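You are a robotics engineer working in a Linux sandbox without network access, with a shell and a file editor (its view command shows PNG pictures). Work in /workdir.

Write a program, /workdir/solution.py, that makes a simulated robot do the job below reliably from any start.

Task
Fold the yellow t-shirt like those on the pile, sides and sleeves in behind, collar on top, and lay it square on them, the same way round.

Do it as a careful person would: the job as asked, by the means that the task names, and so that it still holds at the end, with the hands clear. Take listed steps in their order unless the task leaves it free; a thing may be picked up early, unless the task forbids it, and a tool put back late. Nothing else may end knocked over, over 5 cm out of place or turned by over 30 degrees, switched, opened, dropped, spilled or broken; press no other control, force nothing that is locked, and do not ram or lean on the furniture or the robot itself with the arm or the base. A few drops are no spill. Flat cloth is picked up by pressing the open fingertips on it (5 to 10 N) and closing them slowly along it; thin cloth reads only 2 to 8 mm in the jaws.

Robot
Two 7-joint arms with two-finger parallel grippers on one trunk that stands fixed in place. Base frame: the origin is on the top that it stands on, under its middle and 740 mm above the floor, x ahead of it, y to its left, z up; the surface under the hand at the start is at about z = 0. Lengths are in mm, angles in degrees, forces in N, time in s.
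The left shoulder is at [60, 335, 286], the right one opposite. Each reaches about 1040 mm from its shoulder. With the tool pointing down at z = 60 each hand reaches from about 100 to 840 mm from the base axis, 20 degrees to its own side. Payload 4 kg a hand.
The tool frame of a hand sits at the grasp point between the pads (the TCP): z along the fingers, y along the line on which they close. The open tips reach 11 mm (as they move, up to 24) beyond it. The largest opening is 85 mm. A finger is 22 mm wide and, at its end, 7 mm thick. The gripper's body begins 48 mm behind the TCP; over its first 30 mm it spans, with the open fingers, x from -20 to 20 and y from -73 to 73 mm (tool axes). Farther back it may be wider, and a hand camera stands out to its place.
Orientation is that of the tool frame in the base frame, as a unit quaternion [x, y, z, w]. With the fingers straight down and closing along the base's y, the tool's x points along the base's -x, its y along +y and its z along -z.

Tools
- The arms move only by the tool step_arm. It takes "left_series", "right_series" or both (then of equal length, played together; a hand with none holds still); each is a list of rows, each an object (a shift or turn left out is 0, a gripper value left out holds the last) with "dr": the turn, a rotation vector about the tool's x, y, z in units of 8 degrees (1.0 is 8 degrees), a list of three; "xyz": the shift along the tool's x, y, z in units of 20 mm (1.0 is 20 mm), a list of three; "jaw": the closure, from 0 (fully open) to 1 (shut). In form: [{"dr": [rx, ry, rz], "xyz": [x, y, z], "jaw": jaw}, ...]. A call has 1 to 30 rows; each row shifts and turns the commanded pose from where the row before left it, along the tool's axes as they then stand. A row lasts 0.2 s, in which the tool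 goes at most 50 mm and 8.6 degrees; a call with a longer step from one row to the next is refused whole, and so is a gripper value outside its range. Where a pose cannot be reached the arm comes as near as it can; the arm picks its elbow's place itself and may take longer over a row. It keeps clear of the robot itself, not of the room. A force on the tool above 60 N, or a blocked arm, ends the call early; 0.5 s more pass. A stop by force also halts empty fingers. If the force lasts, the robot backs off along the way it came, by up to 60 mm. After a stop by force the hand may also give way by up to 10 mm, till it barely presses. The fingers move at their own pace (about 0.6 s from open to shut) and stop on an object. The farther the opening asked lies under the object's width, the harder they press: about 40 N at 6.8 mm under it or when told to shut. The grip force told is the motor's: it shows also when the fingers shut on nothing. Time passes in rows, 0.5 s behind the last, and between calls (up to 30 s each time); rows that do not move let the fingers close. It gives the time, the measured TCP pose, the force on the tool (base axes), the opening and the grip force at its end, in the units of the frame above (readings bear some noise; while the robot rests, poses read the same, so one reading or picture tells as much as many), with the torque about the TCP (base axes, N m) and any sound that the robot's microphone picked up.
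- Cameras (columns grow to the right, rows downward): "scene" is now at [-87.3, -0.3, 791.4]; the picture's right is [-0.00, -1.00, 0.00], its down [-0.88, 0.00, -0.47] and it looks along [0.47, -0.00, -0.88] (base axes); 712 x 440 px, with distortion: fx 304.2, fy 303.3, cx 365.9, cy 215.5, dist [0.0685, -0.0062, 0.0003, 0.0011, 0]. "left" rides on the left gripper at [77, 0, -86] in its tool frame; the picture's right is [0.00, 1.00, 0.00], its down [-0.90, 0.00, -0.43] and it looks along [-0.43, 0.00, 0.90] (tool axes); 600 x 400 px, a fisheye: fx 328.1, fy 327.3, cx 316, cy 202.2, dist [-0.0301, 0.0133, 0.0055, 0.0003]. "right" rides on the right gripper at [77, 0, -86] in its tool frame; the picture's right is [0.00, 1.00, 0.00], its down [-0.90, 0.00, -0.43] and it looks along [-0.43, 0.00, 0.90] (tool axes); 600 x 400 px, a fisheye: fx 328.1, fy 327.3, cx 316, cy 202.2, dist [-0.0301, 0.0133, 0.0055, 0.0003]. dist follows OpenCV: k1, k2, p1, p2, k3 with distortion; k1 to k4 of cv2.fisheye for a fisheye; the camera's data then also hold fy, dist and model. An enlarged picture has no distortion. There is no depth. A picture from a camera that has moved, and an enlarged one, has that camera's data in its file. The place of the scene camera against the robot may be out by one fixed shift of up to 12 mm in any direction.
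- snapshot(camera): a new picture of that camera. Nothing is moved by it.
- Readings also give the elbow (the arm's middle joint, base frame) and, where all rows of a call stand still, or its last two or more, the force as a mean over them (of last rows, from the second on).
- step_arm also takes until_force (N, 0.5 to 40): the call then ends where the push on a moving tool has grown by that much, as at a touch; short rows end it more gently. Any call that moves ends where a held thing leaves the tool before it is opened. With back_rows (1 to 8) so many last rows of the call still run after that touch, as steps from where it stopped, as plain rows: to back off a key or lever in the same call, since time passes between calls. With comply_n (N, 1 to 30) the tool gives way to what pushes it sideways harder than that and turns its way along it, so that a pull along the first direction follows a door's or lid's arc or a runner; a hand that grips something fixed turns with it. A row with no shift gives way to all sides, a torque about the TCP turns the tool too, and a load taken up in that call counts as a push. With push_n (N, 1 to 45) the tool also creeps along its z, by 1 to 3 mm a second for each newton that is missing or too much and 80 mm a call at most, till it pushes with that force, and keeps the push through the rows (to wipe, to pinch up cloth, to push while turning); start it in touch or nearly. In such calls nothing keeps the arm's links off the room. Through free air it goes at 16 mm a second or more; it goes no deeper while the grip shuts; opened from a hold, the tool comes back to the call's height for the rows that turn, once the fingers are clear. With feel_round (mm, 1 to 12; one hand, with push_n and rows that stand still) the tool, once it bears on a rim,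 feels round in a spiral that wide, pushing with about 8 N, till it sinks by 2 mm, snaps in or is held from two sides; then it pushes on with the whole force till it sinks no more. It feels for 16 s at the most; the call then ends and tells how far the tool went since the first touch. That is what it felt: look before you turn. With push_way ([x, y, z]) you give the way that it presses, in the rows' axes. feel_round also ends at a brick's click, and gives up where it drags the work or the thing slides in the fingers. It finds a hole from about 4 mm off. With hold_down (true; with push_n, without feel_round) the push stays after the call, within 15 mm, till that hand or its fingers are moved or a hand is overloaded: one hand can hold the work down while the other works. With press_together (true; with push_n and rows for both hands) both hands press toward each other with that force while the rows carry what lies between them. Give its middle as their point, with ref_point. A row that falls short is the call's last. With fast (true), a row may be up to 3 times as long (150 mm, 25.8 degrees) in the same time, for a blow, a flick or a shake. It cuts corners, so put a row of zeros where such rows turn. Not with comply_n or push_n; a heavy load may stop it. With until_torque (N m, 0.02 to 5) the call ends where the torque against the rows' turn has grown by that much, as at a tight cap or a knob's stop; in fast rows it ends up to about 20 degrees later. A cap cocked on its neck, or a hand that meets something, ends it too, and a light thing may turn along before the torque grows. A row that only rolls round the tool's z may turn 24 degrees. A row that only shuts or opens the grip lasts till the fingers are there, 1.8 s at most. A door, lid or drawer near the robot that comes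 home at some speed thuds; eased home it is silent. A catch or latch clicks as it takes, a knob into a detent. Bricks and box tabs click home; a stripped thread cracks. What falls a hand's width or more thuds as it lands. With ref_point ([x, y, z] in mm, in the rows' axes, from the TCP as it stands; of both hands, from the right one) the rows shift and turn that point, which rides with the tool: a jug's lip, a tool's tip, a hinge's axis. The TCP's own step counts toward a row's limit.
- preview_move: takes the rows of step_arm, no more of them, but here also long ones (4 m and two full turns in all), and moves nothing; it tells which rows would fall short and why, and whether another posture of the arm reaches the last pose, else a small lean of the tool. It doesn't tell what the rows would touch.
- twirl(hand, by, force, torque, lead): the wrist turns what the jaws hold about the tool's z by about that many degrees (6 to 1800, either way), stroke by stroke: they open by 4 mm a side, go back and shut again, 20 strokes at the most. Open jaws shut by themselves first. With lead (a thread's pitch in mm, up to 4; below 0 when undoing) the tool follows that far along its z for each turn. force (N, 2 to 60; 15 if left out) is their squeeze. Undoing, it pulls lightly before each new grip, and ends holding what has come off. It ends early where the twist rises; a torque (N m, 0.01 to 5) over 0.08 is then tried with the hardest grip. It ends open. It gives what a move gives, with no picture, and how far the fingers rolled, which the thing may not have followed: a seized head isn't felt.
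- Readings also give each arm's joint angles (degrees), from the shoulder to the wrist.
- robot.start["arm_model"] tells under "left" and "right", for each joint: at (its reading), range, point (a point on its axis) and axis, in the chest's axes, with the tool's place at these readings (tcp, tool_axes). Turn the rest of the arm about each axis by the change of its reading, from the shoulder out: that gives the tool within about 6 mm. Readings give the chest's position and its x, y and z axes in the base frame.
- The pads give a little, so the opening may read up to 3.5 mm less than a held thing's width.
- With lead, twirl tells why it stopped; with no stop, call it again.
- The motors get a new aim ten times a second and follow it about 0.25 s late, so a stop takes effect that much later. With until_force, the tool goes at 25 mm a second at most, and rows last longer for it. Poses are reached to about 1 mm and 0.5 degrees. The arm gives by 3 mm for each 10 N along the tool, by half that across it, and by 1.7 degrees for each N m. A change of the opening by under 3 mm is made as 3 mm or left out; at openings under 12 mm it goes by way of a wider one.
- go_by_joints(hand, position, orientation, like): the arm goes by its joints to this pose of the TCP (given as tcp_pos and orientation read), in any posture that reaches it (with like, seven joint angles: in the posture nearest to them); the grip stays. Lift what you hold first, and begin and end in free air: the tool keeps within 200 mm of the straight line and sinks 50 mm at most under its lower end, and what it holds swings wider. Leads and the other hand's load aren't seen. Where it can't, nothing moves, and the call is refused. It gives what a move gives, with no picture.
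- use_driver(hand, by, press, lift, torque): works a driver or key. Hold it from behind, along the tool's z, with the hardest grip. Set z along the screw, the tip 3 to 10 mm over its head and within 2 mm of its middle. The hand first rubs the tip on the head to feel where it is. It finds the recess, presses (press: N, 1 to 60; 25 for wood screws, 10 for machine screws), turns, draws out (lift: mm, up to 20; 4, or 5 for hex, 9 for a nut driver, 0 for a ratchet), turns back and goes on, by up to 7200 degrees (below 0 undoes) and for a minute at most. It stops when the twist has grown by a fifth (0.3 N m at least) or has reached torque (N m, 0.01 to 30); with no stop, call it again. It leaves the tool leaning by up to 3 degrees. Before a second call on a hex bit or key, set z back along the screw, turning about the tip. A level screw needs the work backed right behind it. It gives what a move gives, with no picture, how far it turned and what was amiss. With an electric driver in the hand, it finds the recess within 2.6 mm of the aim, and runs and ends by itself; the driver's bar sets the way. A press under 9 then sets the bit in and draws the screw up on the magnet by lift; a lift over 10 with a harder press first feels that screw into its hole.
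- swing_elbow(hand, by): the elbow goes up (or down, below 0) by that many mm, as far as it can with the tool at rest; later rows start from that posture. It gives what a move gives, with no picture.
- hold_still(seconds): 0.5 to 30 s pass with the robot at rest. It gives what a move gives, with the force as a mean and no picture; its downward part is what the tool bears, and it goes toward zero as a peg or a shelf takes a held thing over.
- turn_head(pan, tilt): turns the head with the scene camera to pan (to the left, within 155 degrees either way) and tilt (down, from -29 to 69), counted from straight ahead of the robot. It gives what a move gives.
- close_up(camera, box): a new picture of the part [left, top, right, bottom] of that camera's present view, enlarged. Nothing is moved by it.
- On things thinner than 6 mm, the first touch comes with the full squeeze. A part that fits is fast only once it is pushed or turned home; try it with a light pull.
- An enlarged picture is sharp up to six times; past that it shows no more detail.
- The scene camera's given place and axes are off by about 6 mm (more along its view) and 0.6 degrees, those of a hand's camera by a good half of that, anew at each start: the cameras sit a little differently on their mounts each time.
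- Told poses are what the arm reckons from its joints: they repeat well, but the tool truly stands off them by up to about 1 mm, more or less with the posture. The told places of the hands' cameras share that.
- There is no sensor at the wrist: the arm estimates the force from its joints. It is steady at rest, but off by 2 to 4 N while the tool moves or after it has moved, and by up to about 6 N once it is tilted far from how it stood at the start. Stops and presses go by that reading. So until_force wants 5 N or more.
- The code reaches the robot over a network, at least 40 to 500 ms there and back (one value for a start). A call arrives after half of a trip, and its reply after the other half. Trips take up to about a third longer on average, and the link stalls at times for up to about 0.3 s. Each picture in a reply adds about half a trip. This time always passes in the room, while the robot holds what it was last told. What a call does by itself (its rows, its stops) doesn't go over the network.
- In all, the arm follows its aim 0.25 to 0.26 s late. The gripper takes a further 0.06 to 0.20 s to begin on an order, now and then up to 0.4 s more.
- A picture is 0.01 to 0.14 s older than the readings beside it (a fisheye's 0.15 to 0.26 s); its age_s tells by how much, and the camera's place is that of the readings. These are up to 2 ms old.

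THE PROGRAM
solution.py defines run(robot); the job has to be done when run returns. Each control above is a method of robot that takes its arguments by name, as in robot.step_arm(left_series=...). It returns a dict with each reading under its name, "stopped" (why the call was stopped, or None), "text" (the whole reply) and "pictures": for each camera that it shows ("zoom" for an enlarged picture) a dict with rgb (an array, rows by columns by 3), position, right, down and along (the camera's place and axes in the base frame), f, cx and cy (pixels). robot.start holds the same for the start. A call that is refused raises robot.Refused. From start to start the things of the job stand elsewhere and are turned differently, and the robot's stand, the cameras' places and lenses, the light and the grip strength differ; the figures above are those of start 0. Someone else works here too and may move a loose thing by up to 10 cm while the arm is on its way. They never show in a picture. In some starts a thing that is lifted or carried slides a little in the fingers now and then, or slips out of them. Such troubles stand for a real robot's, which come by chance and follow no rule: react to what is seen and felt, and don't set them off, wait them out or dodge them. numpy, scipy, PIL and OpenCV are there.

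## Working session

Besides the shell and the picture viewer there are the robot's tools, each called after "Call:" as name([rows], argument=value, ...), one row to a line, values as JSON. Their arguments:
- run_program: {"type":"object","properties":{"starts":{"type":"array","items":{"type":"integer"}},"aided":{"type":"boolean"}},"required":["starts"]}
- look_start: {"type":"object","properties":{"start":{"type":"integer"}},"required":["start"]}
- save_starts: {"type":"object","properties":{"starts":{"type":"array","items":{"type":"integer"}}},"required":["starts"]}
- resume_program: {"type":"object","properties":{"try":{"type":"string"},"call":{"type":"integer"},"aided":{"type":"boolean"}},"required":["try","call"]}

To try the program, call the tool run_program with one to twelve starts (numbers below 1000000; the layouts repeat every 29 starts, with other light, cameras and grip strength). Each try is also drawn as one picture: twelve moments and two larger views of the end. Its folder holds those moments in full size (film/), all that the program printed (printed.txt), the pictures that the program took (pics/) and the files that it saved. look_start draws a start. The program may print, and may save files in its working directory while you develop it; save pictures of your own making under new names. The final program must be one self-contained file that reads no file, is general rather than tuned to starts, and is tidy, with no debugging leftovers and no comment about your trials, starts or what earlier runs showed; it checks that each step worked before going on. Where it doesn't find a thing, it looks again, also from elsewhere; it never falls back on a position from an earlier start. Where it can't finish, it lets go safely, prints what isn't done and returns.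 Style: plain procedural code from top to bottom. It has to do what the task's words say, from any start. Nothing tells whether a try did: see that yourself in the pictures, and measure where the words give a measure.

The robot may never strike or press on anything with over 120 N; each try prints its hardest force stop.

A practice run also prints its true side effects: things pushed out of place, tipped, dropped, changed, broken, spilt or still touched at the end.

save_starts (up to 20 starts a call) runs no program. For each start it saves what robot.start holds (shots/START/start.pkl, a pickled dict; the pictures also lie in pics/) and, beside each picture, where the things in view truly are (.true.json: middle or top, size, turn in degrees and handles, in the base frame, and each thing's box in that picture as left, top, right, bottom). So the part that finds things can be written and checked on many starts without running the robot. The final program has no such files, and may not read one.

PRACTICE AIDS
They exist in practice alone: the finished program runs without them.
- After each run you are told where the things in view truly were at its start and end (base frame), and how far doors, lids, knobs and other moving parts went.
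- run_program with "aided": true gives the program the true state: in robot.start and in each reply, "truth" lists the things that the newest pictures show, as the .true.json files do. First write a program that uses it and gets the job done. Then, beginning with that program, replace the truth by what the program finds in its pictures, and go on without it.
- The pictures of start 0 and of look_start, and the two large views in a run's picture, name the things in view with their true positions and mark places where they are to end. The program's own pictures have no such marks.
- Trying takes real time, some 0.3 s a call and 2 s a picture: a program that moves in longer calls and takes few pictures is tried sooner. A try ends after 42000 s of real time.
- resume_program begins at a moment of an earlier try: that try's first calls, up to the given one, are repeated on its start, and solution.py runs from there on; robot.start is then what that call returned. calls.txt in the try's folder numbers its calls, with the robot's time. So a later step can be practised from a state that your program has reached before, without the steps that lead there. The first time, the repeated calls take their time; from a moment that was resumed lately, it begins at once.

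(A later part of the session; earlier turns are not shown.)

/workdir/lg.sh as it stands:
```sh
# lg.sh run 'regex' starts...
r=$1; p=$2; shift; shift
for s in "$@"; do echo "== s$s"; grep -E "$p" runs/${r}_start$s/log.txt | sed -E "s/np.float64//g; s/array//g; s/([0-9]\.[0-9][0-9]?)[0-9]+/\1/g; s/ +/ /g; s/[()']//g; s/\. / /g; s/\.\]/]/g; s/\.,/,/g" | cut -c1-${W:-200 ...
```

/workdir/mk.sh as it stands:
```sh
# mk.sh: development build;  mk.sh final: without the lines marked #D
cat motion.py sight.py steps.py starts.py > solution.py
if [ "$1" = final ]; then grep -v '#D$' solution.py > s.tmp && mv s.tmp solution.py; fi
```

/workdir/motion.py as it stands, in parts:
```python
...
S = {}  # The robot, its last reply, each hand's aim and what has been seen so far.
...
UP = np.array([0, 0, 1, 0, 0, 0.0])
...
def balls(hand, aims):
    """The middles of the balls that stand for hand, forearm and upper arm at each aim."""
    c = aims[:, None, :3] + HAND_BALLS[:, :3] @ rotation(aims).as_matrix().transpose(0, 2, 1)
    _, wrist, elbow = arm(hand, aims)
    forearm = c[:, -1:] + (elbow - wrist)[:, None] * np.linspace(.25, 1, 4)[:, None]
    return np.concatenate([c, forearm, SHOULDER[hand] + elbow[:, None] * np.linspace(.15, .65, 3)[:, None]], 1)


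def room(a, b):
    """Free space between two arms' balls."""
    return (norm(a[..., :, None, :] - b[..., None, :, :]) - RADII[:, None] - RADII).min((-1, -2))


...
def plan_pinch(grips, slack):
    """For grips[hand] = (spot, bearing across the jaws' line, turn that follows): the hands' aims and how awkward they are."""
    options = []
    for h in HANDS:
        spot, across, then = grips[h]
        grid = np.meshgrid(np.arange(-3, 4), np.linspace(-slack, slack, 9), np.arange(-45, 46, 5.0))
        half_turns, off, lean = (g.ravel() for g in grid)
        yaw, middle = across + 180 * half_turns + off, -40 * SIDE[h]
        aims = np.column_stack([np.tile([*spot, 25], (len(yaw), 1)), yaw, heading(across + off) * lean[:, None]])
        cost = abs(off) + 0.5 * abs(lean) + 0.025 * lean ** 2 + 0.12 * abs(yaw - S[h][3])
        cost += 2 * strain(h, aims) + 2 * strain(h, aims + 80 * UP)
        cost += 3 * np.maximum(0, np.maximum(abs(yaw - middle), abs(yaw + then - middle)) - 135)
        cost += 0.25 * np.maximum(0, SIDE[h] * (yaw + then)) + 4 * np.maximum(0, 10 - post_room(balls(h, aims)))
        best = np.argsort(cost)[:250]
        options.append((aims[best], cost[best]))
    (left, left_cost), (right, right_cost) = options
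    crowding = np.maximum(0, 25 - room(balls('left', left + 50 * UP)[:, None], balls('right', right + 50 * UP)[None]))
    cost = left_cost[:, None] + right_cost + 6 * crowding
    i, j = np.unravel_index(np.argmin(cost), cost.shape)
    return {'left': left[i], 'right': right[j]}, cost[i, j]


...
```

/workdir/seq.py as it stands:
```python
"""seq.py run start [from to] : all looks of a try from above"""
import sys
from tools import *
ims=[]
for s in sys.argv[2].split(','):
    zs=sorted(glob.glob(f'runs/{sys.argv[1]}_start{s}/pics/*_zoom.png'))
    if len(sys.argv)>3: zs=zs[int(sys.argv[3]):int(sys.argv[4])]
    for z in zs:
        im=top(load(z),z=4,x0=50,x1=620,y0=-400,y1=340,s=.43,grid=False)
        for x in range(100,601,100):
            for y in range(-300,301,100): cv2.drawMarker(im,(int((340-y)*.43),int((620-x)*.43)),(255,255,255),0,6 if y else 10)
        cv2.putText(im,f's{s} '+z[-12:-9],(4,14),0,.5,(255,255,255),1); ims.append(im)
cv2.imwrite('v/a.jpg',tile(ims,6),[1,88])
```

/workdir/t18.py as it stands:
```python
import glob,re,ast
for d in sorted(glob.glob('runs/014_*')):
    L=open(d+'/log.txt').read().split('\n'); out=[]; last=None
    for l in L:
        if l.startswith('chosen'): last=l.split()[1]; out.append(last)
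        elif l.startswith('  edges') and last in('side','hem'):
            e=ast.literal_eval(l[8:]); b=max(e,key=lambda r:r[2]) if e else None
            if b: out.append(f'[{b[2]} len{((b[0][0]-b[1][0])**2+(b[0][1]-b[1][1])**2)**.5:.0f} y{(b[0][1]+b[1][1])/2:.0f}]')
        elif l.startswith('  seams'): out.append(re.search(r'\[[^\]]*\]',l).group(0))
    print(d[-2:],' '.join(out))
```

Call:
run_program(starts=[1000,1001,1002,1003,1004,1005,1006,1007,1008,1009,1010,1011])

```text
start 1000: the program ran to its end; ended at 245 s after 112 calls; force stops 0; side effects: none; picture: runs/020_start1000/film.png
truly, at the start (base frame, mm): yellow t-shirt middle [325.0, -34.0, 26.0], its own corners (two of the hem, then the upper outer ends) [[308.0, -27.0, 1.0], [340.0, -85.0, 1.0], [361.0, -122.0, 5.0], [261.0, 42.0, 1.0]], the middle of its top edge [322.0, -149.0, 1.0], 24% lying open; folded red t-shirt middle [345.0, -381.0, 31.0], turned 91.0 degrees; folded teal t-shirt middle [335.0, -385.0, 10.0], turned 89.0 degrees
truly, at the end (base frame, mm): yellow t-shirt middle [364.0, -379.0, 56.0], its own corners (two of the hem, then the upper outer ends) [[279.0, -398.0, 48.0], [272.0, -348.0, 53.0], [313.0, -338.0, 53.0], [316.0, -418.0, 61.0]], the middle of its top edge [250.0, -375.0, 43.0], 28% lying open; folded red t-shirt middle [345.0, -381.0, 31.0], turned 91.0 degrees; folded teal t-shirt middle [335.0, -385.0, 10.0], turned 89.0 degrees
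Done: the yellow shirt lies folded on the pile, collar up.

start 1001: the program ran to its end; ended at 263 s after 113 calls; force stops 0; side effects: none; picture: runs/020_start1001/film.png
truly, at the start (base frame, mm): yellow t-shirt middle [355.0, -18.0, 26.0], its own corners (two of the hem, then the upper outer ends) [[341.0, -5.0, 1.0], [349.0, -72.0, 1.0], [355.0, -113.0, 5.0], [324.0, 75.0, 1.0]], the middle of its top edge [309.0, -124.0, 1.0], 24% lying open; folded red t-shirt middle [345.0, -381.0, 31.0], turned 91.0 degrees; folded teal t-shirt middle [335.0, -385.0, 10.0], turned 89.0 degrees
truly, at the end (base frame, mm): yellow t-shirt middle [360.0, -373.0, 57.0], its own corners (two of the hem, then the upper outer ends) [[271.0, -401.0, 51.0], [292.0, -311.0, 55.0], [307.0, -288.0, 45.0], [302.0, -359.0, 62.0]], the middle of its top edge [239.0, -378.0, 43.0], 29% lying open; folded red t-shirt middle [345.0, -381.0, 31.0], turned 91.0 degrees; folded teal t-shirt middle [335.0, -385.0, 10.0], turned 89.0 degrees
Done: the yellow shirt lies folded on the pile, collar up.

start 1002: the program ran to its end; ended at 249 s after 112 calls; force stops 0; side effects: none; picture: runs/020_start1002/film.png
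truly, at the start (base frame, mm): yellow t-shirt middle [251.0, -34.0, 26.0], its own corners (two of the hem, then the upper outer ends) [[232.0, -36.0, 1.0], [286.0, -74.0, 1.0], [321.0, -98.0, 5.0], [160.0, 6.0, 1.0]], the middle of its top edge [298.0, -139.0, 1.0], 24% lying open; folded red t-shirt middle [345.0, -381.0, 31.0], turned 91.0 degrees; folded teal t-shirt middle [335.0, -385.0, 10.0], turned 89.0 degrees
truly, at the end (base frame, mm): yellow t-shirt middle [361.0, -385.0, 56.0], its own corners (two of the hem, then the upper outer ends) [[270.0, -440.0, 52.0], [285.0, -347.0, 48.0], [292.0, -334.0, 54.0], [303.0, -421.0, 58.0]], the middle of its top edge [239.0, -383.0, 43.0], 29% lying open; folded red t-shirt middle [345.0, -381.0, 31.0], turned 91.0 degrees; folded teal t-shirt middle [335.0, -385.0, 10.0], turned 89.0 degrees
Done: the yellow shirt lies folded on the pile, collar up.

start 1003: the program ran to its end; ended at 289 s after 112 calls; force stops 0; side effects: none; picture: runs/020_start1003/film.png
truly, at the start (base frame, mm): yellow t-shirt middle [250.0, -25.0, 26.0], its own corners (two of the hem, then the upper outer ends) [[231.0, -25.0, 1.0], [284.0, -66.0, 1.0], [318.0, -91.0, 5.0], [161.0, 18.0, 1.0]], the middle of its top edge [294.0, -131.0, 1.0], 24% lying open; folded red t-shirt middle [345.0, -381.0, 31.0], turned 91.0 degrees; folded teal t-shirt middle [335.0, -385.0, 10.0], turned 89.0 degrees
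truly, at the end (base frame, mm): yellow t-shirt middle [355.0, -379.0, 59.0], its own corners (two of the hem, then the upper outer ends) [[248.0, -441.0, 49.0], [274.0, -321.0, 43.0], [306.0, -373.0, 57.0], [295.0, -424.0, 60.0]], the middle of its top edge [240.0, -389.0, 43.0], 28% lying open; folded red t-shirt middle [345.0, -381.0, 31.0], turned 91.0 degrees; folded teal t-shirt middle [335.0, -385.0, 10.0], turned 89.0 degrees
Done: the yellow shirt lies folded on the pile, collar up.

start 1004: the program ran to its end; ended at 263 s after 112 calls; force stops 0; side effects: none; picture: runs/020_start1004/film.png
truly, at the start (base frame, mm): yellow t-shirt middle [189.0, 5.0, 26.0], its own corners (two of the hem, then the upper outer ends) [[173.0, 16.0, 1.0], [192.0, -48.0, 1.0], [205.0, -88.0, 5.0], [143.0, 93.0, 1.0]], the middle of its top edge [161.0, -106.0, 1.0], 24% lying open; folded red t-shirt middle [295.0, -431.0, 31.0], turned 91.0 degrees; folded teal t-shirt middle [285.0, -435.0, 10.0], turned 89.0 degrees
truly, at the end (base frame, mm): yellow t-shirt middle [310.0, -437.0, 56.0], its own corners (two of the hem, then the upper outer ends) [[237.0, -470.0, 45.0], [227.0, -386.0, 45.0], [260.0, -475.0, 69.0], [250.0, -466.0, 53.0]], the middle of its top edge [185.0, -423.0, 43.0], 29% lying open; folded red t-shirt middle [295.0, -431.0, 31.0], turned 91.0 degrees; folded teal t-shirt middle [285.0, -435.0, 10.0], turned 89.0 degrees
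Done: the yellow shirt lies folded on the pile, collar up.

start 1005: the program ran to its end; ended at 523 s after 211 calls; force stops 0; side effects: none; picture: runs/020_start1005/film.png
truly, at the start (base frame, mm): yellow t-shirt middle [238.0, 107.0, 26.0], its own corners (two of the hem, then the upper outer ends) [[221.0, 116.0, 1.0], [247.0, 54.0, 1.0], [264.0, 16.0, 5.0], [182.0, 188.0, 1.0]], the middle of its top edge [223.0, -7.0, 1.0], 24% lying open; folded red t-shirt middle [295.0, -331.0, 31.0], turned 91.0 degrees
truly, at the end (base frame, mm): yellow t-shirt middle [323.0, -332.0, 57.0], its own corners (two of the hem, then the upper outer ends) [[234.0, -368.0, 49.0], [237.0, -268.0, 46.0], [262.0, -274.0, 64.0], [285.0, -410.0, 54.0]], the middle of its top edge [208.0, -342.0, 44.0], 29% lying open; folded red t-shirt middle [295.0, -331.0, 31.0], turned 91.0 degrees; folded teal t-shirt middle [285.0, -335.0, 10.0], turned 89.0 degrees
Trouble in folding its hem up: the last fold does not lie as it should
Trouble in spreading the shirt out: stopped in row 1 (left hand): the arm was blocked (upper arm on something outside); the commanded pose is now the measured one
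Done: the yellow shirt lies folded on the pile, collar up.

start 1006: the program ran to its end; ended at 234 s after 112 calls; force stops 0; side effects: none; picture: runs/020_start1006/film.png
truly, at the start (base frame, mm): yellow t-shirt middle [216.0, -42.0, 26.0], its own corners (two of the hem, then the upper outer ends) [[197.0, -38.0, 1.0], [239.0, -90.0, 1.0], [265.0, -123.0, 5.0], [140.0, 22.0, 1.0]], the middle of its top edge [232.0, -156.0, 1.0], 24% lying open; folded red t-shirt middle [345.0, -381.0, 31.0], turned 91.0 degrees; folded teal t-shirt middle [335.0, -385.0, 10.0], turned 89.0 degrees
truly, at the end (base frame, mm): yellow t-shirt middle [365.0, -381.0, 58.0], its own corners (two of the hem, then the upper outer ends) [[272.0, -431.0, 43.0], [275.0, -332.0, 53.0], [306.0, -317.0, 59.0], [323.0, -399.0, 55.0]], the middle of its top edge [248.0, -381.0, 43.0], 27% lying open; folded red t-shirt middle [345.0, -381.0, 31.0], turned 91.0 degrees; folded teal t-shirt middle [335.0, -385.0, 10.0], turned 89.0 degrees
Done: the yellow shirt lies folded on the pile, collar up.

start 1007: the program did not end by itself; ended at 17 s after 7 calls; force stops 0; side effects: none; picture: runs/020_start1007/film.png
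truly, at the start (base frame, mm): yellow t-shirt middle [181.0, 75.0, 26.0], its own corners (two of the hem, then the upper outer ends) [[162.0, 74.0, 1.0], [216.0, 35.0, 1.0], [251.0, 11.0, 5.0], [91.0, 115.0, 1.0]], the middle of its top edge [228.0, -30.0, 1.0], 24% lying open; folded red t-shirt middle [295.0, -281.0, 31.0], turned 91.0 degrees; folded teal t-shirt middle [285.0, -285.0, 10.0], turned 89.0 degrees
truly, at the end (base frame, mm): yellow t-shirt middle [181.0, 75.0, 26.0], its own corners (two of the hem, then the upper outer ends) [[162.0, 74.0, 1.0], [216.0, 35.0, 1.0], [251.0, 11.0, 5.0], [91.0, 115.0, 1.0]], the middle of its top edge [228.0, -30.0, 1.0], 24% lying open; folded red t-shirt middle [295.0, -281.0, 31.0], turned 91.0 degrees; folded teal t-shirt middle [285.0, -285.0, 10.0], turned 89.0 degrees

start 1008: the program ran to its end; ended at 319 s after 126 calls; force stops 0; side effects: none; picture: runs/020_start1008/film.png
truly, at the start (base frame, mm): yellow t-shirt middle [273.0, 94.0, 26.0], its own corners (two of the hem, then the upper outer ends) [[258.0, 106.0, 1.0], [271.0, 40.0, 1.0], [279.0, -1.0, 5.0], [235.0, 185.0, 1.0]], the middle of its top edge [234.0, -15.0, 1.0], 24% lying open; folded red t-shirt middle [345.0, -281.0, 31.0], turned 91.0 degrees; folded teal t-shirt middle [335.0, -285.0, 10.0], turned 89.0 degrees
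truly, at the end (base frame, mm): yellow t-shirt middle [357.0, -285.0, 57.0], its own corners (two of the hem, then the upper outer ends) [[275.0, -332.0, 46.0], [272.0, -250.0, 47.0], [300.0, -232.0, 59.0], [299.0, -330.0, 56.0]], the middle of its top edge [241.0, -274.0, 44.0], 28% lying open; folded red t-shirt middle [345.0, -281.0, 31.0], turned 91.0 degrees; folded teal t-shirt middle [335.0, -285.0, 10.0], turned 89.0 degrees
Done: the yellow shirt lies folded on the pile, collar up.

start 1009: the program ran to its end; ended at 378 s after 162 calls; force stops 0; side effects: none; picture: runs/020_start1009/film.png
truly, at the start (base frame, mm): yellow t-shirt middle [218.0, 89.0, 26.0], its own corners (two of the hem, then the upper outer ends) [[200.0, 94.0, 1.0], [240.0, 40.0, 1.0], [265.0, 7.0, 5.0], [145.0, 155.0, 1.0]], the middle of its top edge [231.0, -25.0, 1.0], 24% lying open; folded red t-shirt middle [345.0, -331.0, 31.0], turned 91.0 degrees; folded teal t-shirt middle [335.0, -335.0, 10.0], turned 89.0 degrees
truly, at the end (base frame, mm): yellow t-shirt middle [354.0, -335.0, 57.0], its own corners (two of the hem, then the upper outer ends) [[292.0, -380.0, 46.0], [271.0, -308.0, 46.0], [292.0, -289.0, 53.0], [303.0, -412.0, 56.0]], the middle of its top edge [234.0, -327.0, 43.0], 29% lying open; folded red t-shirt middle [345.0, -331.0, 31.0], turned 91.0 degrees; folded teal t-shirt middle [335.0, -335.0, 10.0], turned 89.0 degrees
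Trouble in folding its right side in: the last fold does not lie as it should
Done: the yellow shirt lies folded on the pile, collar up.

start 1010: the program ran to its end; ended at 255 s after 112 calls; force stops 0; side effects: none; picture: runs/020_start1010/film.png
truly, at the start (base frame, mm): yellow t-shirt middle [247.0, 50.0, 26.0], its own corners (two of the hem, then the upper outer ends) [[230.0, 56.0, 1.0], [265.0, -1.0, 1.0], [287.0, -36.0, 5.0], [180.0, 122.0, 1.0]], the middle of its top edge [250.0, -65.0, 1.0], 24% lying open; folded red t-shirt middle [345.0, -381.0, 31.0], turned 91.0 degrees; folded teal t-shirt middle [335.0, -385.0, 10.0], turned 89.0 degrees
truly, at the end (base frame, mm): yellow t-shirt middle [363.0, -381.0, 57.0], its own corners (two of the hem, then the upper outer ends) [[290.0, -487.0, 44.0], [293.0, -345.0, 53.0], [308.0, -322.0, 60.0], [311.0, -394.0, 49.0]], the middle of its top edge [239.0, -364.0, 43.0], 30% lying open; folded red t-shirt middle [345.0, -381.0, 31.0], turned 91.0 degrees; folded teal t-shirt middle [335.0, -385.0, 10.0], turned 89.0 degrees
Done: the yellow shirt lies folded on the pile, collar up.

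start 1011: the program ran to its end; ended at 268 s after 126 calls; force stops 0; side effects: none; picture: runs/020_start1011/film.png
truly, at the start (base frame, mm): yellow t-shirt middle [206.0, 112.0, 26.0], its own corners (two of the hem, then the upper outer ends) [[187.0, 116.0, 1.0], [229.0, 64.0, 1.0], [255.0, 31.0, 5.0], [130.0, 176.0, 1.0]], the middle of its top edge [222.0, -2.0, 1.0], 24% lying open; folded red t-shirt middle [295.0, -331.0, 31.0], turned 91.0 degrees; folded teal t-shirt middle [285.0, -335.0, 10.0], turned 89.0 degrees
truly, at the end (base frame, mm): yellow t-shirt middle [309.0, -337.0, 55.0], its own corners (two of the hem, then the upper outer ends) [[245.0, -387.0, 45.0], [247.0, -302.0, 49.0], [243.0, -357.0, 58.0], [271.0, -379.0, 55.0]], the middle of its top edge [184.0, -344.0, 43.0], 31% lying open; folded red t-shirt middle [295.0, -331.0, 31.0], turned 91.0 degrees; folded teal t-shirt middle [285.0, -335.0, 10.0], turned 89.0 degrees
Done: the yellow shirt lies folded on the pile, collar up.
```

```bash
cd /workdir; ls runs | grep 020; cat runs/020_start1007/printed.txt; cat runs/020_start1007/calls.txt; cat runs/020_start1007/log.txt; ls runs/020_start1007/pics
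```

```text
020_start1000
020_start1001
020_start1002
020_start1003
020_start1004
020_start1005
020_start1006
020_start1007
020_start1008
020_start1009
020_start1010
020_start1011
1 6.8 s go_by_joints
2 15.0 s go_by_joints
3 16.3 s turn_head
4 16.4 s snapshot
5 16.8 s snapshot
6 17.2 s snapshot
7 17.4 s close_up
{'spoil': None}
  head 0 52
  pile {'origin': array([ 404.8, -289.4]), 'axis': array([-1., -0.]), 'width': np.float64(180.84781845343178), 'length': np.float64(219.7407634176485)}
  pile {'origin': array([ 404.9, -289.7]), 'axis': array([-1., -0.]), 'width': np.float64(180.83038621987887), 'length': np.float64(219.96327098778664)}
  edges [([50.0, 120.0], [170.0, -33.0], 0.0)]
  option ends [ 51. 122.] [271. -39.] 455 False False
  option ends [271. -39.] [ 51. 122.] 540 False False
  option ends [ 51. 122.] [238. 164.] 875 False False
  option ends [238. 164.] [ 51. 122.] 812 False False
000_left.json
000_left.png
000_right.json
000_right.png
000_scene.json
000_scene.png
006_scene.json
006_scene.png
007_scene.json
007_scene.png
008_scene.json
008_scene.png
009_zoom.json
009_zoom.png
```

```bash
cd /workdir; python fin.py 020; cat fin.py
```

```text
"""fin.py run: final views against the pile's true outline"""
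import sys,re,ast
from tools import *
import solution as m
run=sys.argv[1]; ims=[]
ds=sorted(glob.glob(f'runs/{run}_start*'),key=lambda d:int(d.split('start')[1]))
if len(sys.argv)>2: ds=[f'runs/{run}_start{n}' for n in sys.argv[2].split(',')]
for d in ds:
    n=int(d.split('start')[1])
    m.S.clear(); m.S['pile sizes']=[]; p0=load(sorted(glob.glob(d+'/pics/*_scene.png'))[1]); m.S['edge']=m.table_edge(p0); o=m.find_pile(p0)['origin']-[110,0]
    c=np.array([345,-381])+50*np.round((o-[345,-381])/50)
    p=load(sorted(glob.glob(d+'/pics/*_right.png'))[-1]); s=1.1
    im=top(p,z=58,x0=c[0]-160,x1=c[0]+165,y0=c[1]-140,y1=c[1]+140,s=s,grid=False)
    for g,col in ((0,(255,0,0)),(25,(0,0,255))):
        cv2.rectangle(im,(int((140-94.5-g)*s),int((165-114.5-g)*s)),(int((140+94.5+g)*s),int((165+114.5+g)*s)),col,1)
    cv2.putText(im,d[5:],(4,14),0,.5,(255,255,255),1)
    z=top(load(sorted(glob.glob(d+'/pics/*_zoom.png'))[-1]),z=58,x0=c[0]-160,x1=c[0]+165,y0=c[1]-140,y1=c[1]+140,s=s,grid=False)
    ims.append(np.hstack([im,z]))
cv2.imwrite('v/a.jpg',tile(ims,3),[1,88])Traceback (most recent call last):
  File "/workdir/fin.py", line 10, in <module>
    m.S.clear(); m.S['pile sizes']=[]; p0=load(sorted(glob.glob(d+'/pics/*_scene.png'))[1]); m.S['edge']=m.table_edge(p0); o=m.find_pile(p0)['origin']-[110,0]
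                                                                                                                             ~~~~~~~~~~~~~~~^^^^^^^^^^
TypeError: 'NoneType' object is not subscriptable
```

View /workdir/v/a.jpg

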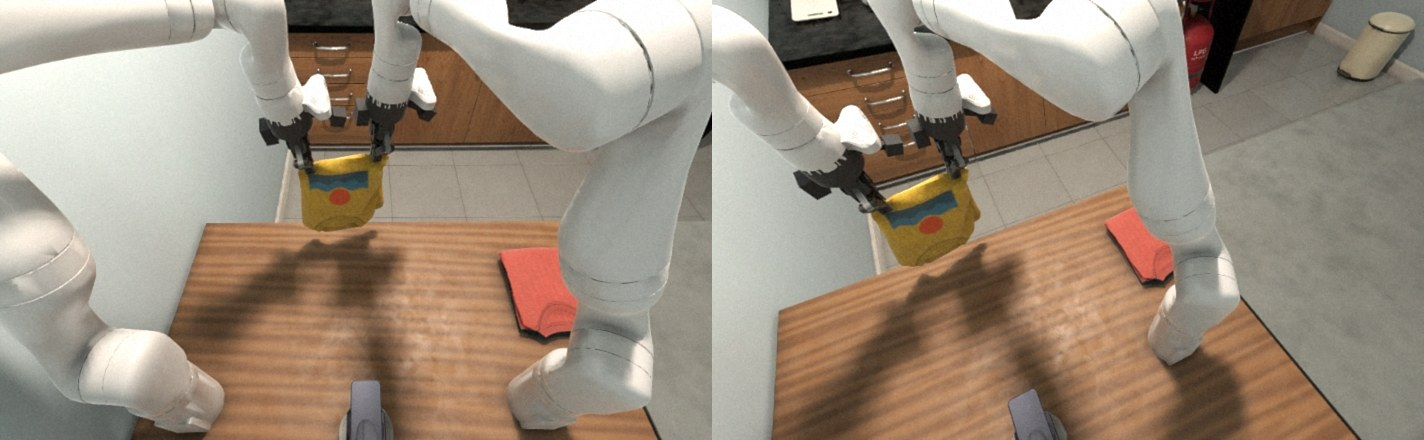

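```bash
cd /workdir; free -m; cat /sys/fs/cgroup/memory.max /sys/fs/cgroup/memory.events 2>/dev/null; cat > t21.py <<'E'
import resource,time,numpy as np, solution as m
m.S.update(left=np.array([470,270,260,0,0,0.]),right=np.array([470,-400,260,0,0,0.]))
t=time.time(); r=m.plan_pinch({'left':(np.array([60,120.]),30,0),'right':(np.array([260,-30.]),120,0)},40)
print(r,time.time()-t,resource.getrusage(0).ru_maxrss/1024,'MB')
E
python t21.py; sed -i 's/m.find_pile(p0)/m.find_pile(m.pile_points(p0))/' fin.py; python fin.py 020 1000,1001,1002,1003,1004,1005,1006,1008,1009,1010,1011
```

```text
               total        used        free      shared  buff/cache   available
Mem:            3984         324        3577          13         307        3659
Swap:              0           0           0
({'left': array([ 60.        , 120.        ,  25.        , -10.        ,
       -24.62019383,   4.34120444]), 'right': array([260., -30.,  25., 120.,  -0.,   0.])}, np.float64(85.25012879568553)) 1.0478684902191162 1055.22265625 MB
```

View /workdir/v/a.jpg

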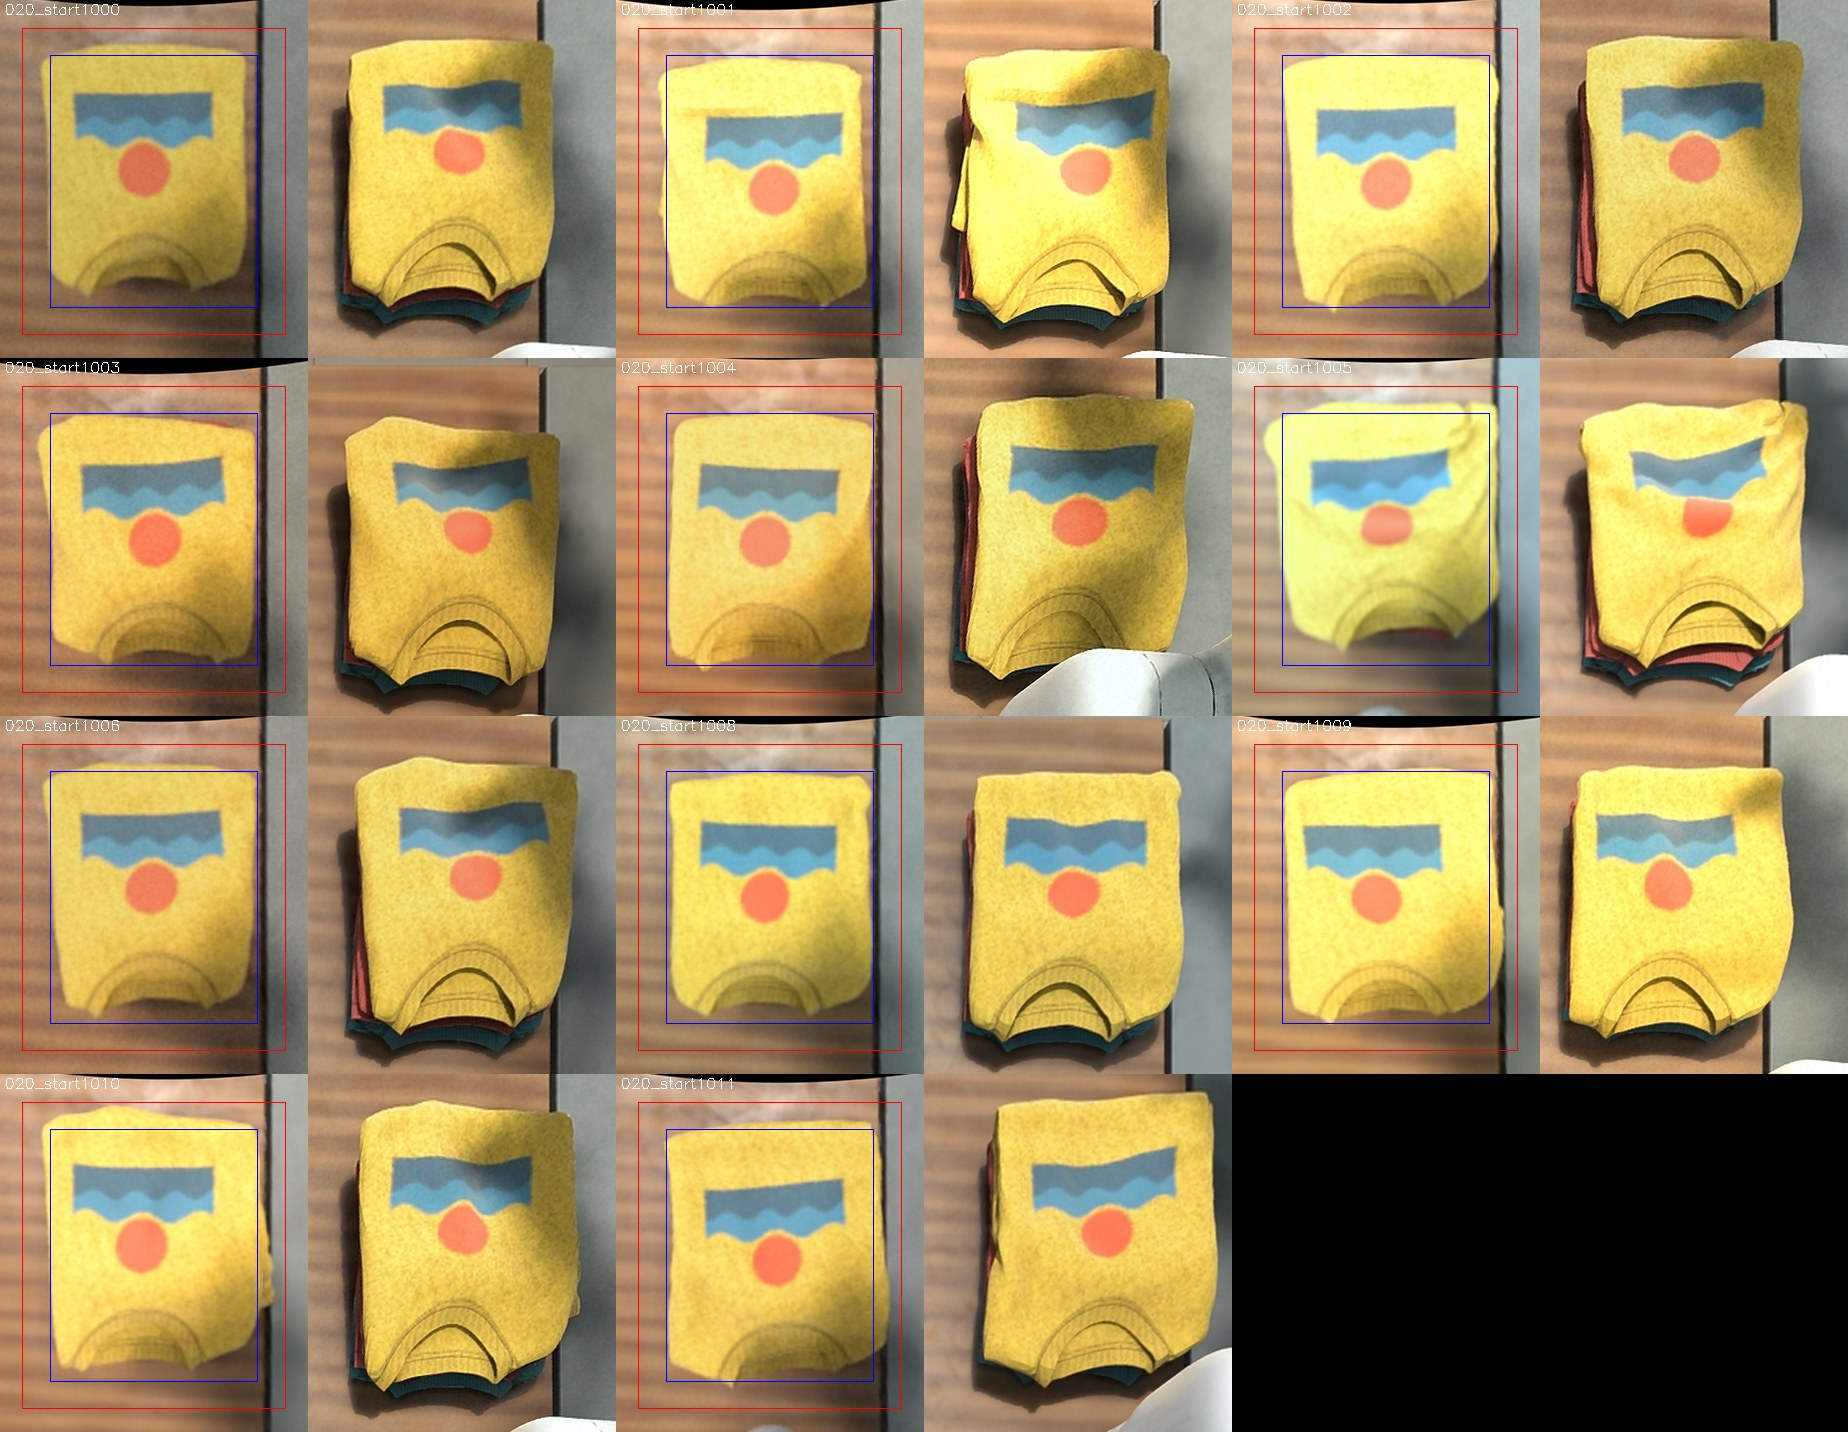

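```bash
cd /workdir; dmesg 2>/dev/null | tail -3; python - <<'E'
def sub(f,old,new):
    s=open(f).read(); assert s.count(old)==1,(f,old,s.count(old)); open(f,'w').write(s.replace(old,new))
sub('motion.py','''        options.append((aims[best], cost[best]))
    (left, left_cost), (right, right_cost) = options
    crowding = np.maximum(0, 25 - room(balls('left', left + 50 * UP)[:, None], balls('right', right + 50 * UP)[None]))
    cost = left_cost[:, None] + right_cost + 6 * crowding
    i, j = np.unravel_index(np.argmin(cost), cost.shape)
    return {'left': left[i], 'right': right[j]}, cost[i, j]
''','''        options.append((aims[best], cost[best], balls(h, aims[best] + 50 * UP)))
    (right, right_cost, right_balls), plan, least = options[1], None, np.inf
    for left, left_cost, left_balls in zip(*options[0]):
        if left_cost + right_cost[0] >= least:
            break
        cost = left_cost + right_cost + 6 * np.maximum(0, 25 - room(left_balls, right_balls))
        if cost.min() < least:
            plan, least = {'left': left, 'right': right[np.argmin(cost)]}, cost.min()
    return plan, least
''')
E
sh mk.sh; python t21.py; sed -i 's/runs\/014_/runs\/020_/; s/last in(.side.,.hem.)/last[:3] in("sid","hem")/; s/d\[-2:\]/d[-4:]/' t18.py; python t18.py; grep -c . runs/020_start1005/log.txt; grep -E "OFF|POST|TIGHT|STRAIN|RAISE|elbow|PARK" runs/020_start*/log.txt | cut -c1-140
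```

```text
({'left': array([ 60.        , 120.        ,  25.        , -10.        ,
       -24.62019383,   4.34120444]), 'right': array([260., -30.,  25., 120.,  -0.,   0.])}, np.float64(85.25012879568553)) 0.012539148330688477 82.42578125 MB
342
runs/020_start1001/log.txt:  STRAIN right 17.0
runs/020_start1001/log.txt:  elbow right [-19.2, -19.1, 558.1] 38
runs/020_start1001/log.txt:  STRAIN right 20.0
runs/020_start1001/log.txt:  STRAIN right 16.0
runs/020_start1003/log.txt:  TIGHT 4
runs/020_start1004/log.txt:  TIGHT -5
runs/020_start1004/log.txt:  TIGHT 3
runs/020_start1004/log.txt:  STRAIN left 18.0
runs/020_start1005/log.txt:  OFF 289 130 stopped in row 1 (left hand): the arm was blocked (upper arm on something outside); the commanded p
runs/020_start1005/log.txt:  TIGHT -23
runs/020_start1005/log.txt:  TIGHT -17
runs/020_start1008/log.txt:  STRAIN left 18.0
runs/020_start1008/log.txt:  STRAIN left 16.0
runs/020_start1009/log.txt:  TIGHT -14
runs/020_start1009/log.txt:  TIGHT -31
runs/020_start1009/log.txt:  elbow right [29.9, -10.2, 557.0] 32
runs/020_start1011/log.txt:  STRAIN left 26.0
runs/020_start1011/log.txt:  STRAIN left 25.0
runs/020_start1011/log.txt:  STRAIN left 20.0
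runs/020_start1011/log.txt:  STRAIN left 22.0
runs/020_start1011/log.txt:  STRAIN left 17.0Traceback (most recent call last):
  File "/workdir/t18.py", line 6, in <module>
    elif l.startswith('  edges') and last[:3] in("sid","hem"):
                                     ~~~~^^^^
TypeError: 'NoneType' object is not subscriptable
```

```bash
cd /workdir; python seq.py 020 1005,1009
```

```text
(no output)
```

View /workdir/v/a.jpg

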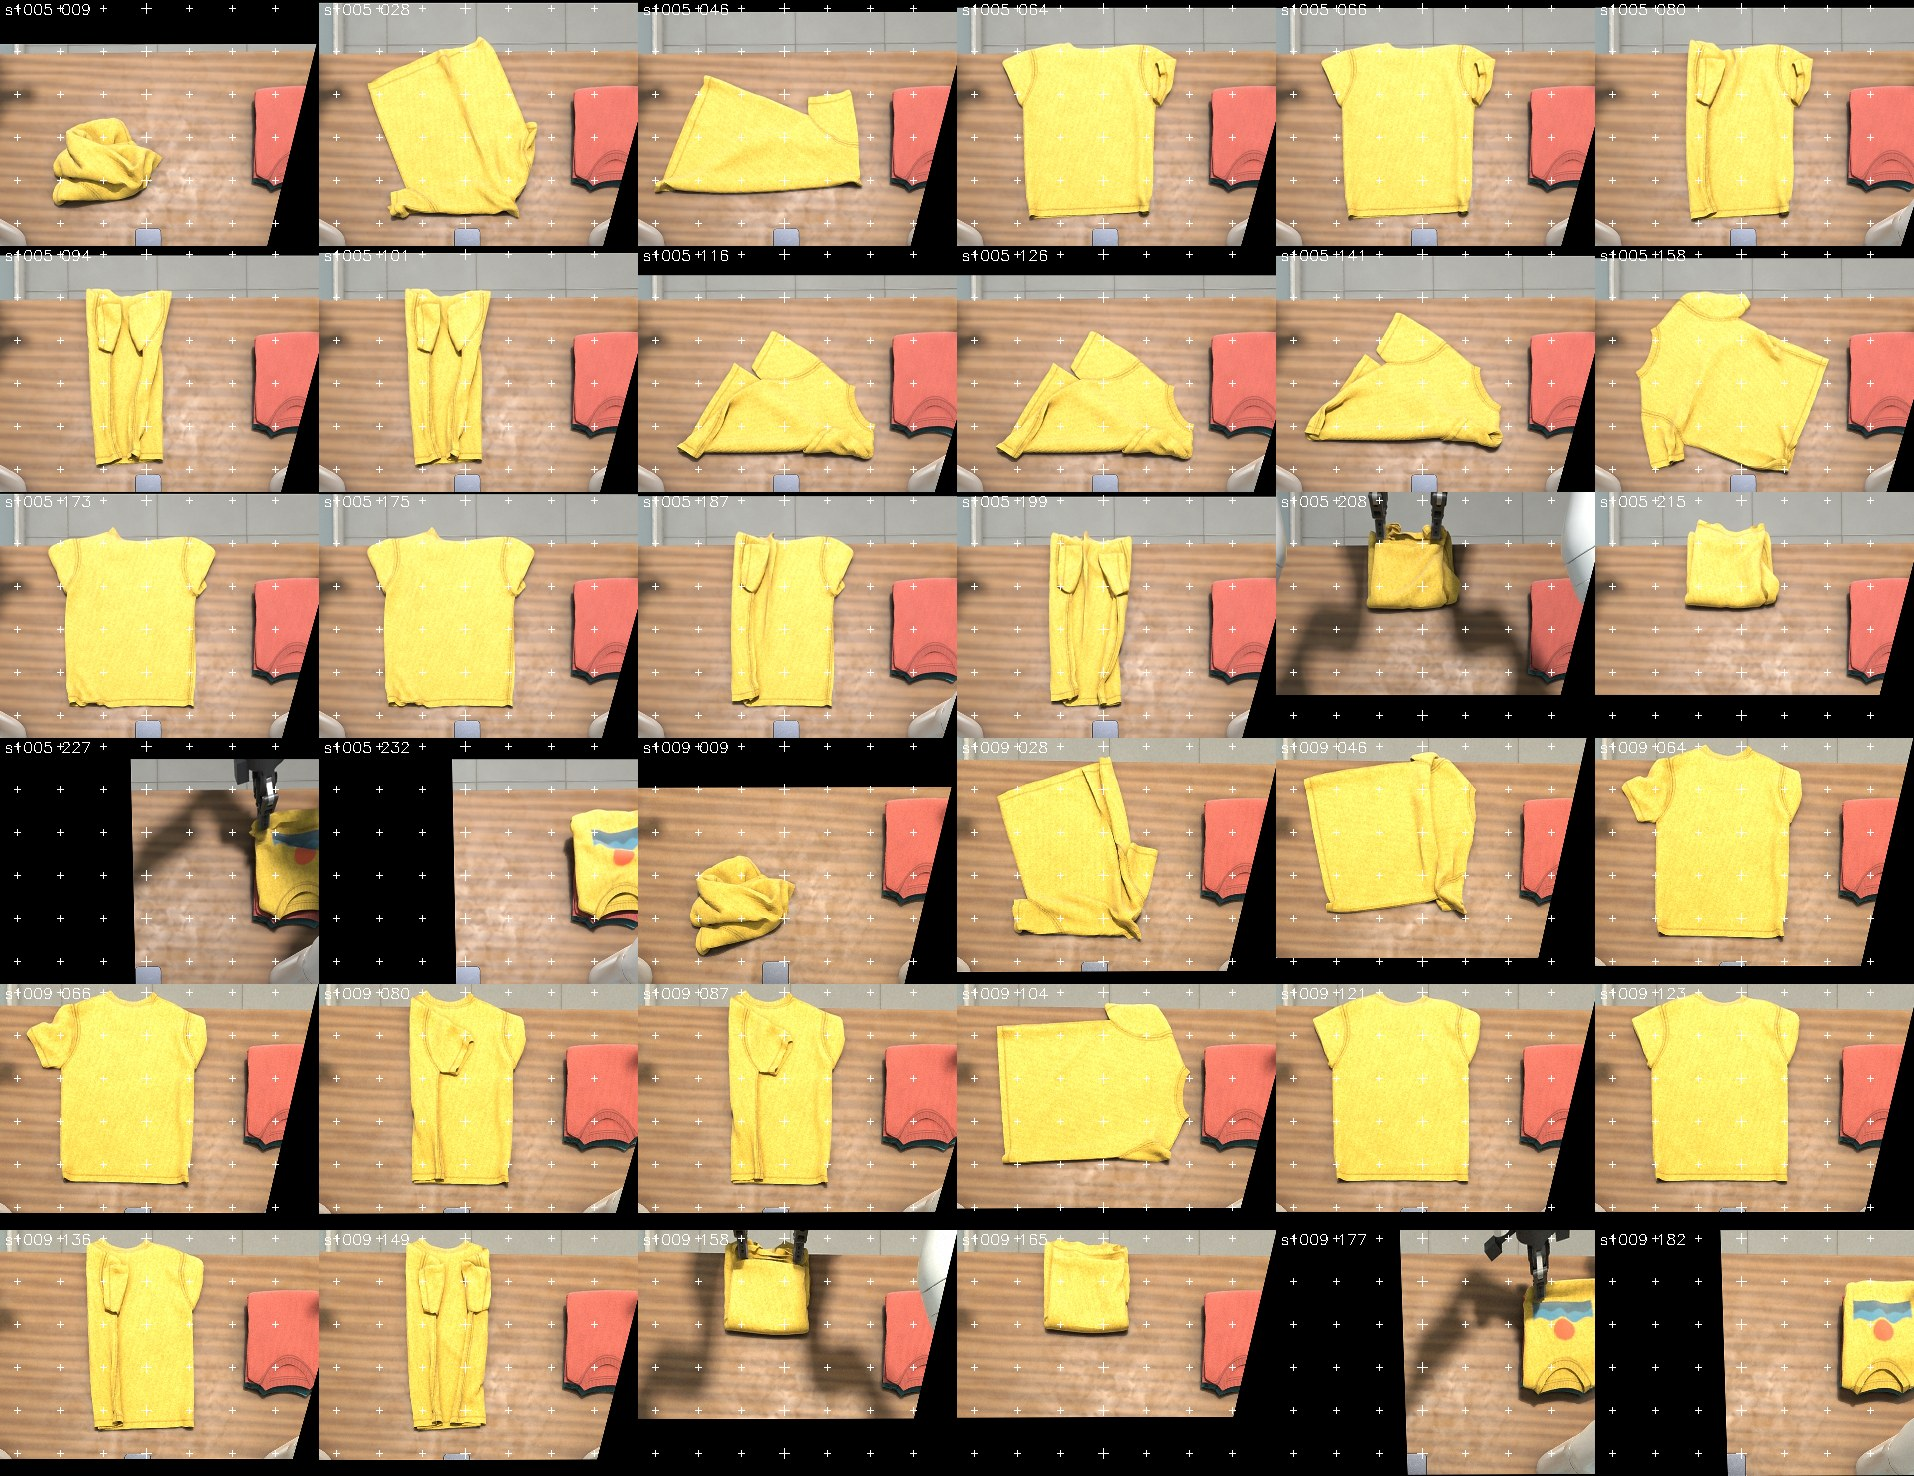

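```bash
cd /workdir; sed -i 's/last=None/last="-"/' t18.py; python t18.py; W=230 sh lg.sh 020 'flat\?|seams|measure|TROUBLE|bend|fit|final' 1005 1009; grep -B7 -A4 'OFF' runs/020_start1005/log.txt | cut -c1-700
```

```text
1000 ends side_left [18.0 len283 y186] hem [18.1 len281 y6] [-5  5]
1001 ends ends hem [12.3 len271 y8] [0 2]
1002 ends side_left [16.7 len296 y202] hem [18.6 len296 y2] [-1  1]
1003 ends hem [13.2 len299 y-150] hem [16.9 len291 y10] [-6 -4]
1004 ends side_left [15.0 len310 y200] hem [16.6 len285 y9] [ 7 14]
1005 ends ends hem [14.5 len278 y33] [-6  0] [2.7 len409 y124] ends hem [6.3 len240 y178] side_left [6.6 len232 y200] hem [7.6 len280 y-149] hem [12.6 len290 y35] [  7 -19]
1006 ends side_left [17.8 len291 y197] hem [18.1 len255 y10] [-6  2]
1007 
1008 ends side_left [6.0 len279 y288] side_left [18.0 len302 y268] hem [18.9 len301 y76] [6 1]
1009 ends side_left [13.9 len314 y222] hem [14.4 len289 y26] [ 9 19] [8.7 len211 y-14] side_left [13.9 len307 y217] hem [15.0 len306 y24] [11 17]
1010 ends side_left [18.7 len291 y196] hem [18.0 len282 y4] [ 2 -6]
1011 ends side_right [11.4 len274 y19] side_left [18.4 len299 y224] hem [15.8 len299 y18] [17  4]
== s1005
 flat? {origin: [129 , 32.7], axis: [1, 0], width: 295.99, length: 394.43} 0.95 sleeves 199.0 -203.0 254.50
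 seams 2 [-6 0] [3 2.7]
measure {origin: [128 , 32.1], axis: [1, 0], width: 295.50, length: 394.38} wanted 296 bulge 0 [[-137.0, 140.0], [-145.0, 145.0], [-148.0, 148.0], [-151.0, 149.0], [-182.0, 167.0], [-201.0, 195.0]]
measure {origin: [125 , 0.1], axis: [1, 0], width: 244.08, length: 404.90} wanted 234 bulge 1 [[-110.0, 117.0], [-118.0, 119.0], [-123.0, 122.0], [-124.0, 122.0], [-154.0, 119.0], [-171.0, 115.0]]
measure {origin: [121.4, 40 ], axis: [1, 0], width: 166.10, length: 403.13} wanted 171 bulge 24 [[-79.0, 76.0], [-79.0, 78.0], [-80.0, 81.0], [-84.0, 84.0], [-83.0, 85.0], [-101.0, 87.0]]
TROUBLE the last fold does not lie as it should
 OFF 289 130 stopped in row 1 left hand: the arm was blocked upper arm on something outside; the commanded pose is now the measured one t: 249.8 | left_tcp_pos: [470.0, 266.8, 268.9] | left_orientation: [1.0, -0.00, 0.01, -0.0] | 
TROUBLE stopped in row 1 left hand: the arm was blocked upper arm on something outside; the commanded pose is now the measured one
 flat? {origin: [130.5, 34.7], axis: [1, 0], width: 298.03, length: 403.53} 0.95 sleeves 185.0 -201.0 260.30
 seams -6 [ 7 -19] [2.1 3 ]
measure {origin: [129.5, 34.5], axis: [1, 0], width: 297.07, length: 403.22} wanted 298 bulge 0 [[-144.0, 144.0], [-148.0, 148.0], [-149.0, 148.0], [-149.0, 148.0], [-178.0, 152.0], [-199.0, 180.0]]
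measure {origin: [129.7, 2.6], axis: [1, 0], width: 233.96, length: 396.26} wanted 235 bulge 1 [[-112.0, 117.0], [-116.0, 118.0], [-117.0, 117.0], [-116.0, 116.0], [-144.0, 113.0], [-165.0, 107.0]]
measure {origin: [130.6, 48.6], axis: [ 1 , -0.1], width: 171.31, length: 389.48} wanted 171 bulge 8 [[-87.0, 73.0], [-84.0, 76.0], [-76.0, 81.0], [-86.0, 86.0], [-92.0, 90.0], [-93.0, 92.0]]
bend 232.47 {left: 13.82, right: 0.28}
measure {origin: [351.8, 19.6], axis: [1 , 0.1], width: 192.44, length: 201.27} wanted 178 bulge 12 [[-101.0, 107.0], [-105.0, 101.0], [-95.0, 96.0], [40.0, 67.0], None, None]
fit 1.66 False
final 2.57 False [ 9 17.9 8.7 2.3] True
== s1009
 flat? {origin: [148.9, 30 ], axis: [ 1, -0], width: 304.61, length: 437.30} 0.97 sleeves 239.0 -180.0 259.76
 seams -4 [ 9 19] [3 2.6]
measure {origin: [147.9, 30.5], axis: [ 1, -0], width: 304.55, length: 436.61} wanted 305 bulge 0 [[-146.0, 144.0], [-149.0, 150.0], [-153.0, 152.0], [-152.0, 154.0], [-158.0, 207.0], [-175.0, 230.0]]
measure {origin: [145.1, -10.4], axis: [ 1, -0], width: 227.30, length: 438.76} wanted 239 bulge 20 [[-111.0, 111.0], [-113.0, 113.0], [-114.0, 113.0], [-112.0, 121.0], [-116.0, 128.0], [-134.0, 132.0]]
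TROUBLE the last fold does not lie as it should
 flat? {origin: [145.9, -10.4], axis: [ 1, -0], width: 227.42, length: 439.55} 0.77 sleeves 136.0 -136.0 304.93
 flat? {origin: [153.7, 25.2], axis: [1, 0], width: 311.99, length: 431.09} 0.99 sleeves 202.0 -186.0 296.28
 seams -5 [11 17] [2.8 1.3]
measure {origin: [153 , 24.9], axis: [1, 0], width: 311.00, length: 430.57} wanted 312 bulge 0 [[-152.0, 151.0], [-155.0, 155.0], [-156.0, 155.0], [-157.0, 156.0], [-165.0, 167.0], [-184.0, 191.0]]
measure {origin: [148.9, -19.2], axis: [1, 0], width: 237.29, length: 437.62} wanted 242 bulge 2 [[-114.0, 114.0], [-117.0, 116.0], [-119.0, 119.0], [-121.0, 119.0], [-129.0, 119.0], [-150.0, 119.0]]
measure {origin: [147 , 21.7], axis: [ 1, -0], width: 182.71, length: 433.48} wanted 172 bulge 8 [[-90.0, 76.0], [-87.0, 82.0], [-85.0, 88.0], [-92.0, 91.0], [-93.0, 95.0], [-98.0, 97.0]]
bend 231.50 {left: 4.25, right: 11.60}
measure {origin: [368.6, 16.4], axis: [ 1, -0], width: 193.27, length: 209.15} wanted 179 bulge 2 [[-97.0, 95.0], [-93.0, 96.0], [-98.0, 98.0], [-86.0, 97.0], None, None]
fit 1.36 False
final 1.78 False [ 8.7 16.5 -3.4 20.9] True
  option ends [429.  31.] [157. 249.] 796 False False
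  option ends [ 213. -208.] [429.  31.] 852 False False
  option ends [429.  31.] [ 213. -208.] 774 False False
  option hem on the right [ 210.5 -208. ] [385.8  56.4] 458 False False
  option hem on the left [158.7 248.2] [ 134.3 -190.3] 185 True True
  option hem [385.8  56.4] [158.7 248.2] 108 False False
chosen hem {'left': array([ 366.1,   54.7,   25. , -130.2,   -0. ,   -0. ]), 'right': array([160.4, 228.5,  25. ,  42.3, -14.8, -13.5])} {'left': np.float64(0.0), 'right': np.float64(172.5)}
  OFF 289 130 stopped in row 1 (left hand): the arm was blocked (upper arm on something outside); the commanded pose is now the measured one t: 249.8 | left_tcp_pos: [470.0, 266.8, 268.9] | left_orientation: [1.0, -0.003, 0.014, -0.01] | left_wrist_force: [0.4, 0.5, 1.9] | left_wrist_torque: [-0.09, 0.21, -0.18] | left_finger_gap: 49.6 | left_gripper_force: 0.0 | left_joint angles: [-37.0, 35.3, -76.9, 93.8, 36.9, 78.9, -44.4] | left_elbow: [244.1, 481.1, 633.0] | right_tcp_pos: [159.6, 228.9, 105.3] | right_orientation: [0.918, 0.357, -0.163, 0.063] | righ
TROUBLE stopped in row 1 (left hand): the arm was blocked (upper arm on something outside); the commanded pose is now the measured one
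[end] t=249.8 real=3942 stop=stopped in row 1 (left hand): the arm was blocked (upper arm
     left [470, 267, 269, 0, 2, 1] F [0.4, 0.5, 1.9] gap 49.6 elb [244, 481, 633] J [-37, 35, -77, 94, 37, 79, -44]
     right [160, 229, 105, 43, -15, -14] F [-1.7, 0.9, 1.1] gap 39.6 elb [204, 5, 496] J [68, 60, -18, 51, 4, 87, -37]
```

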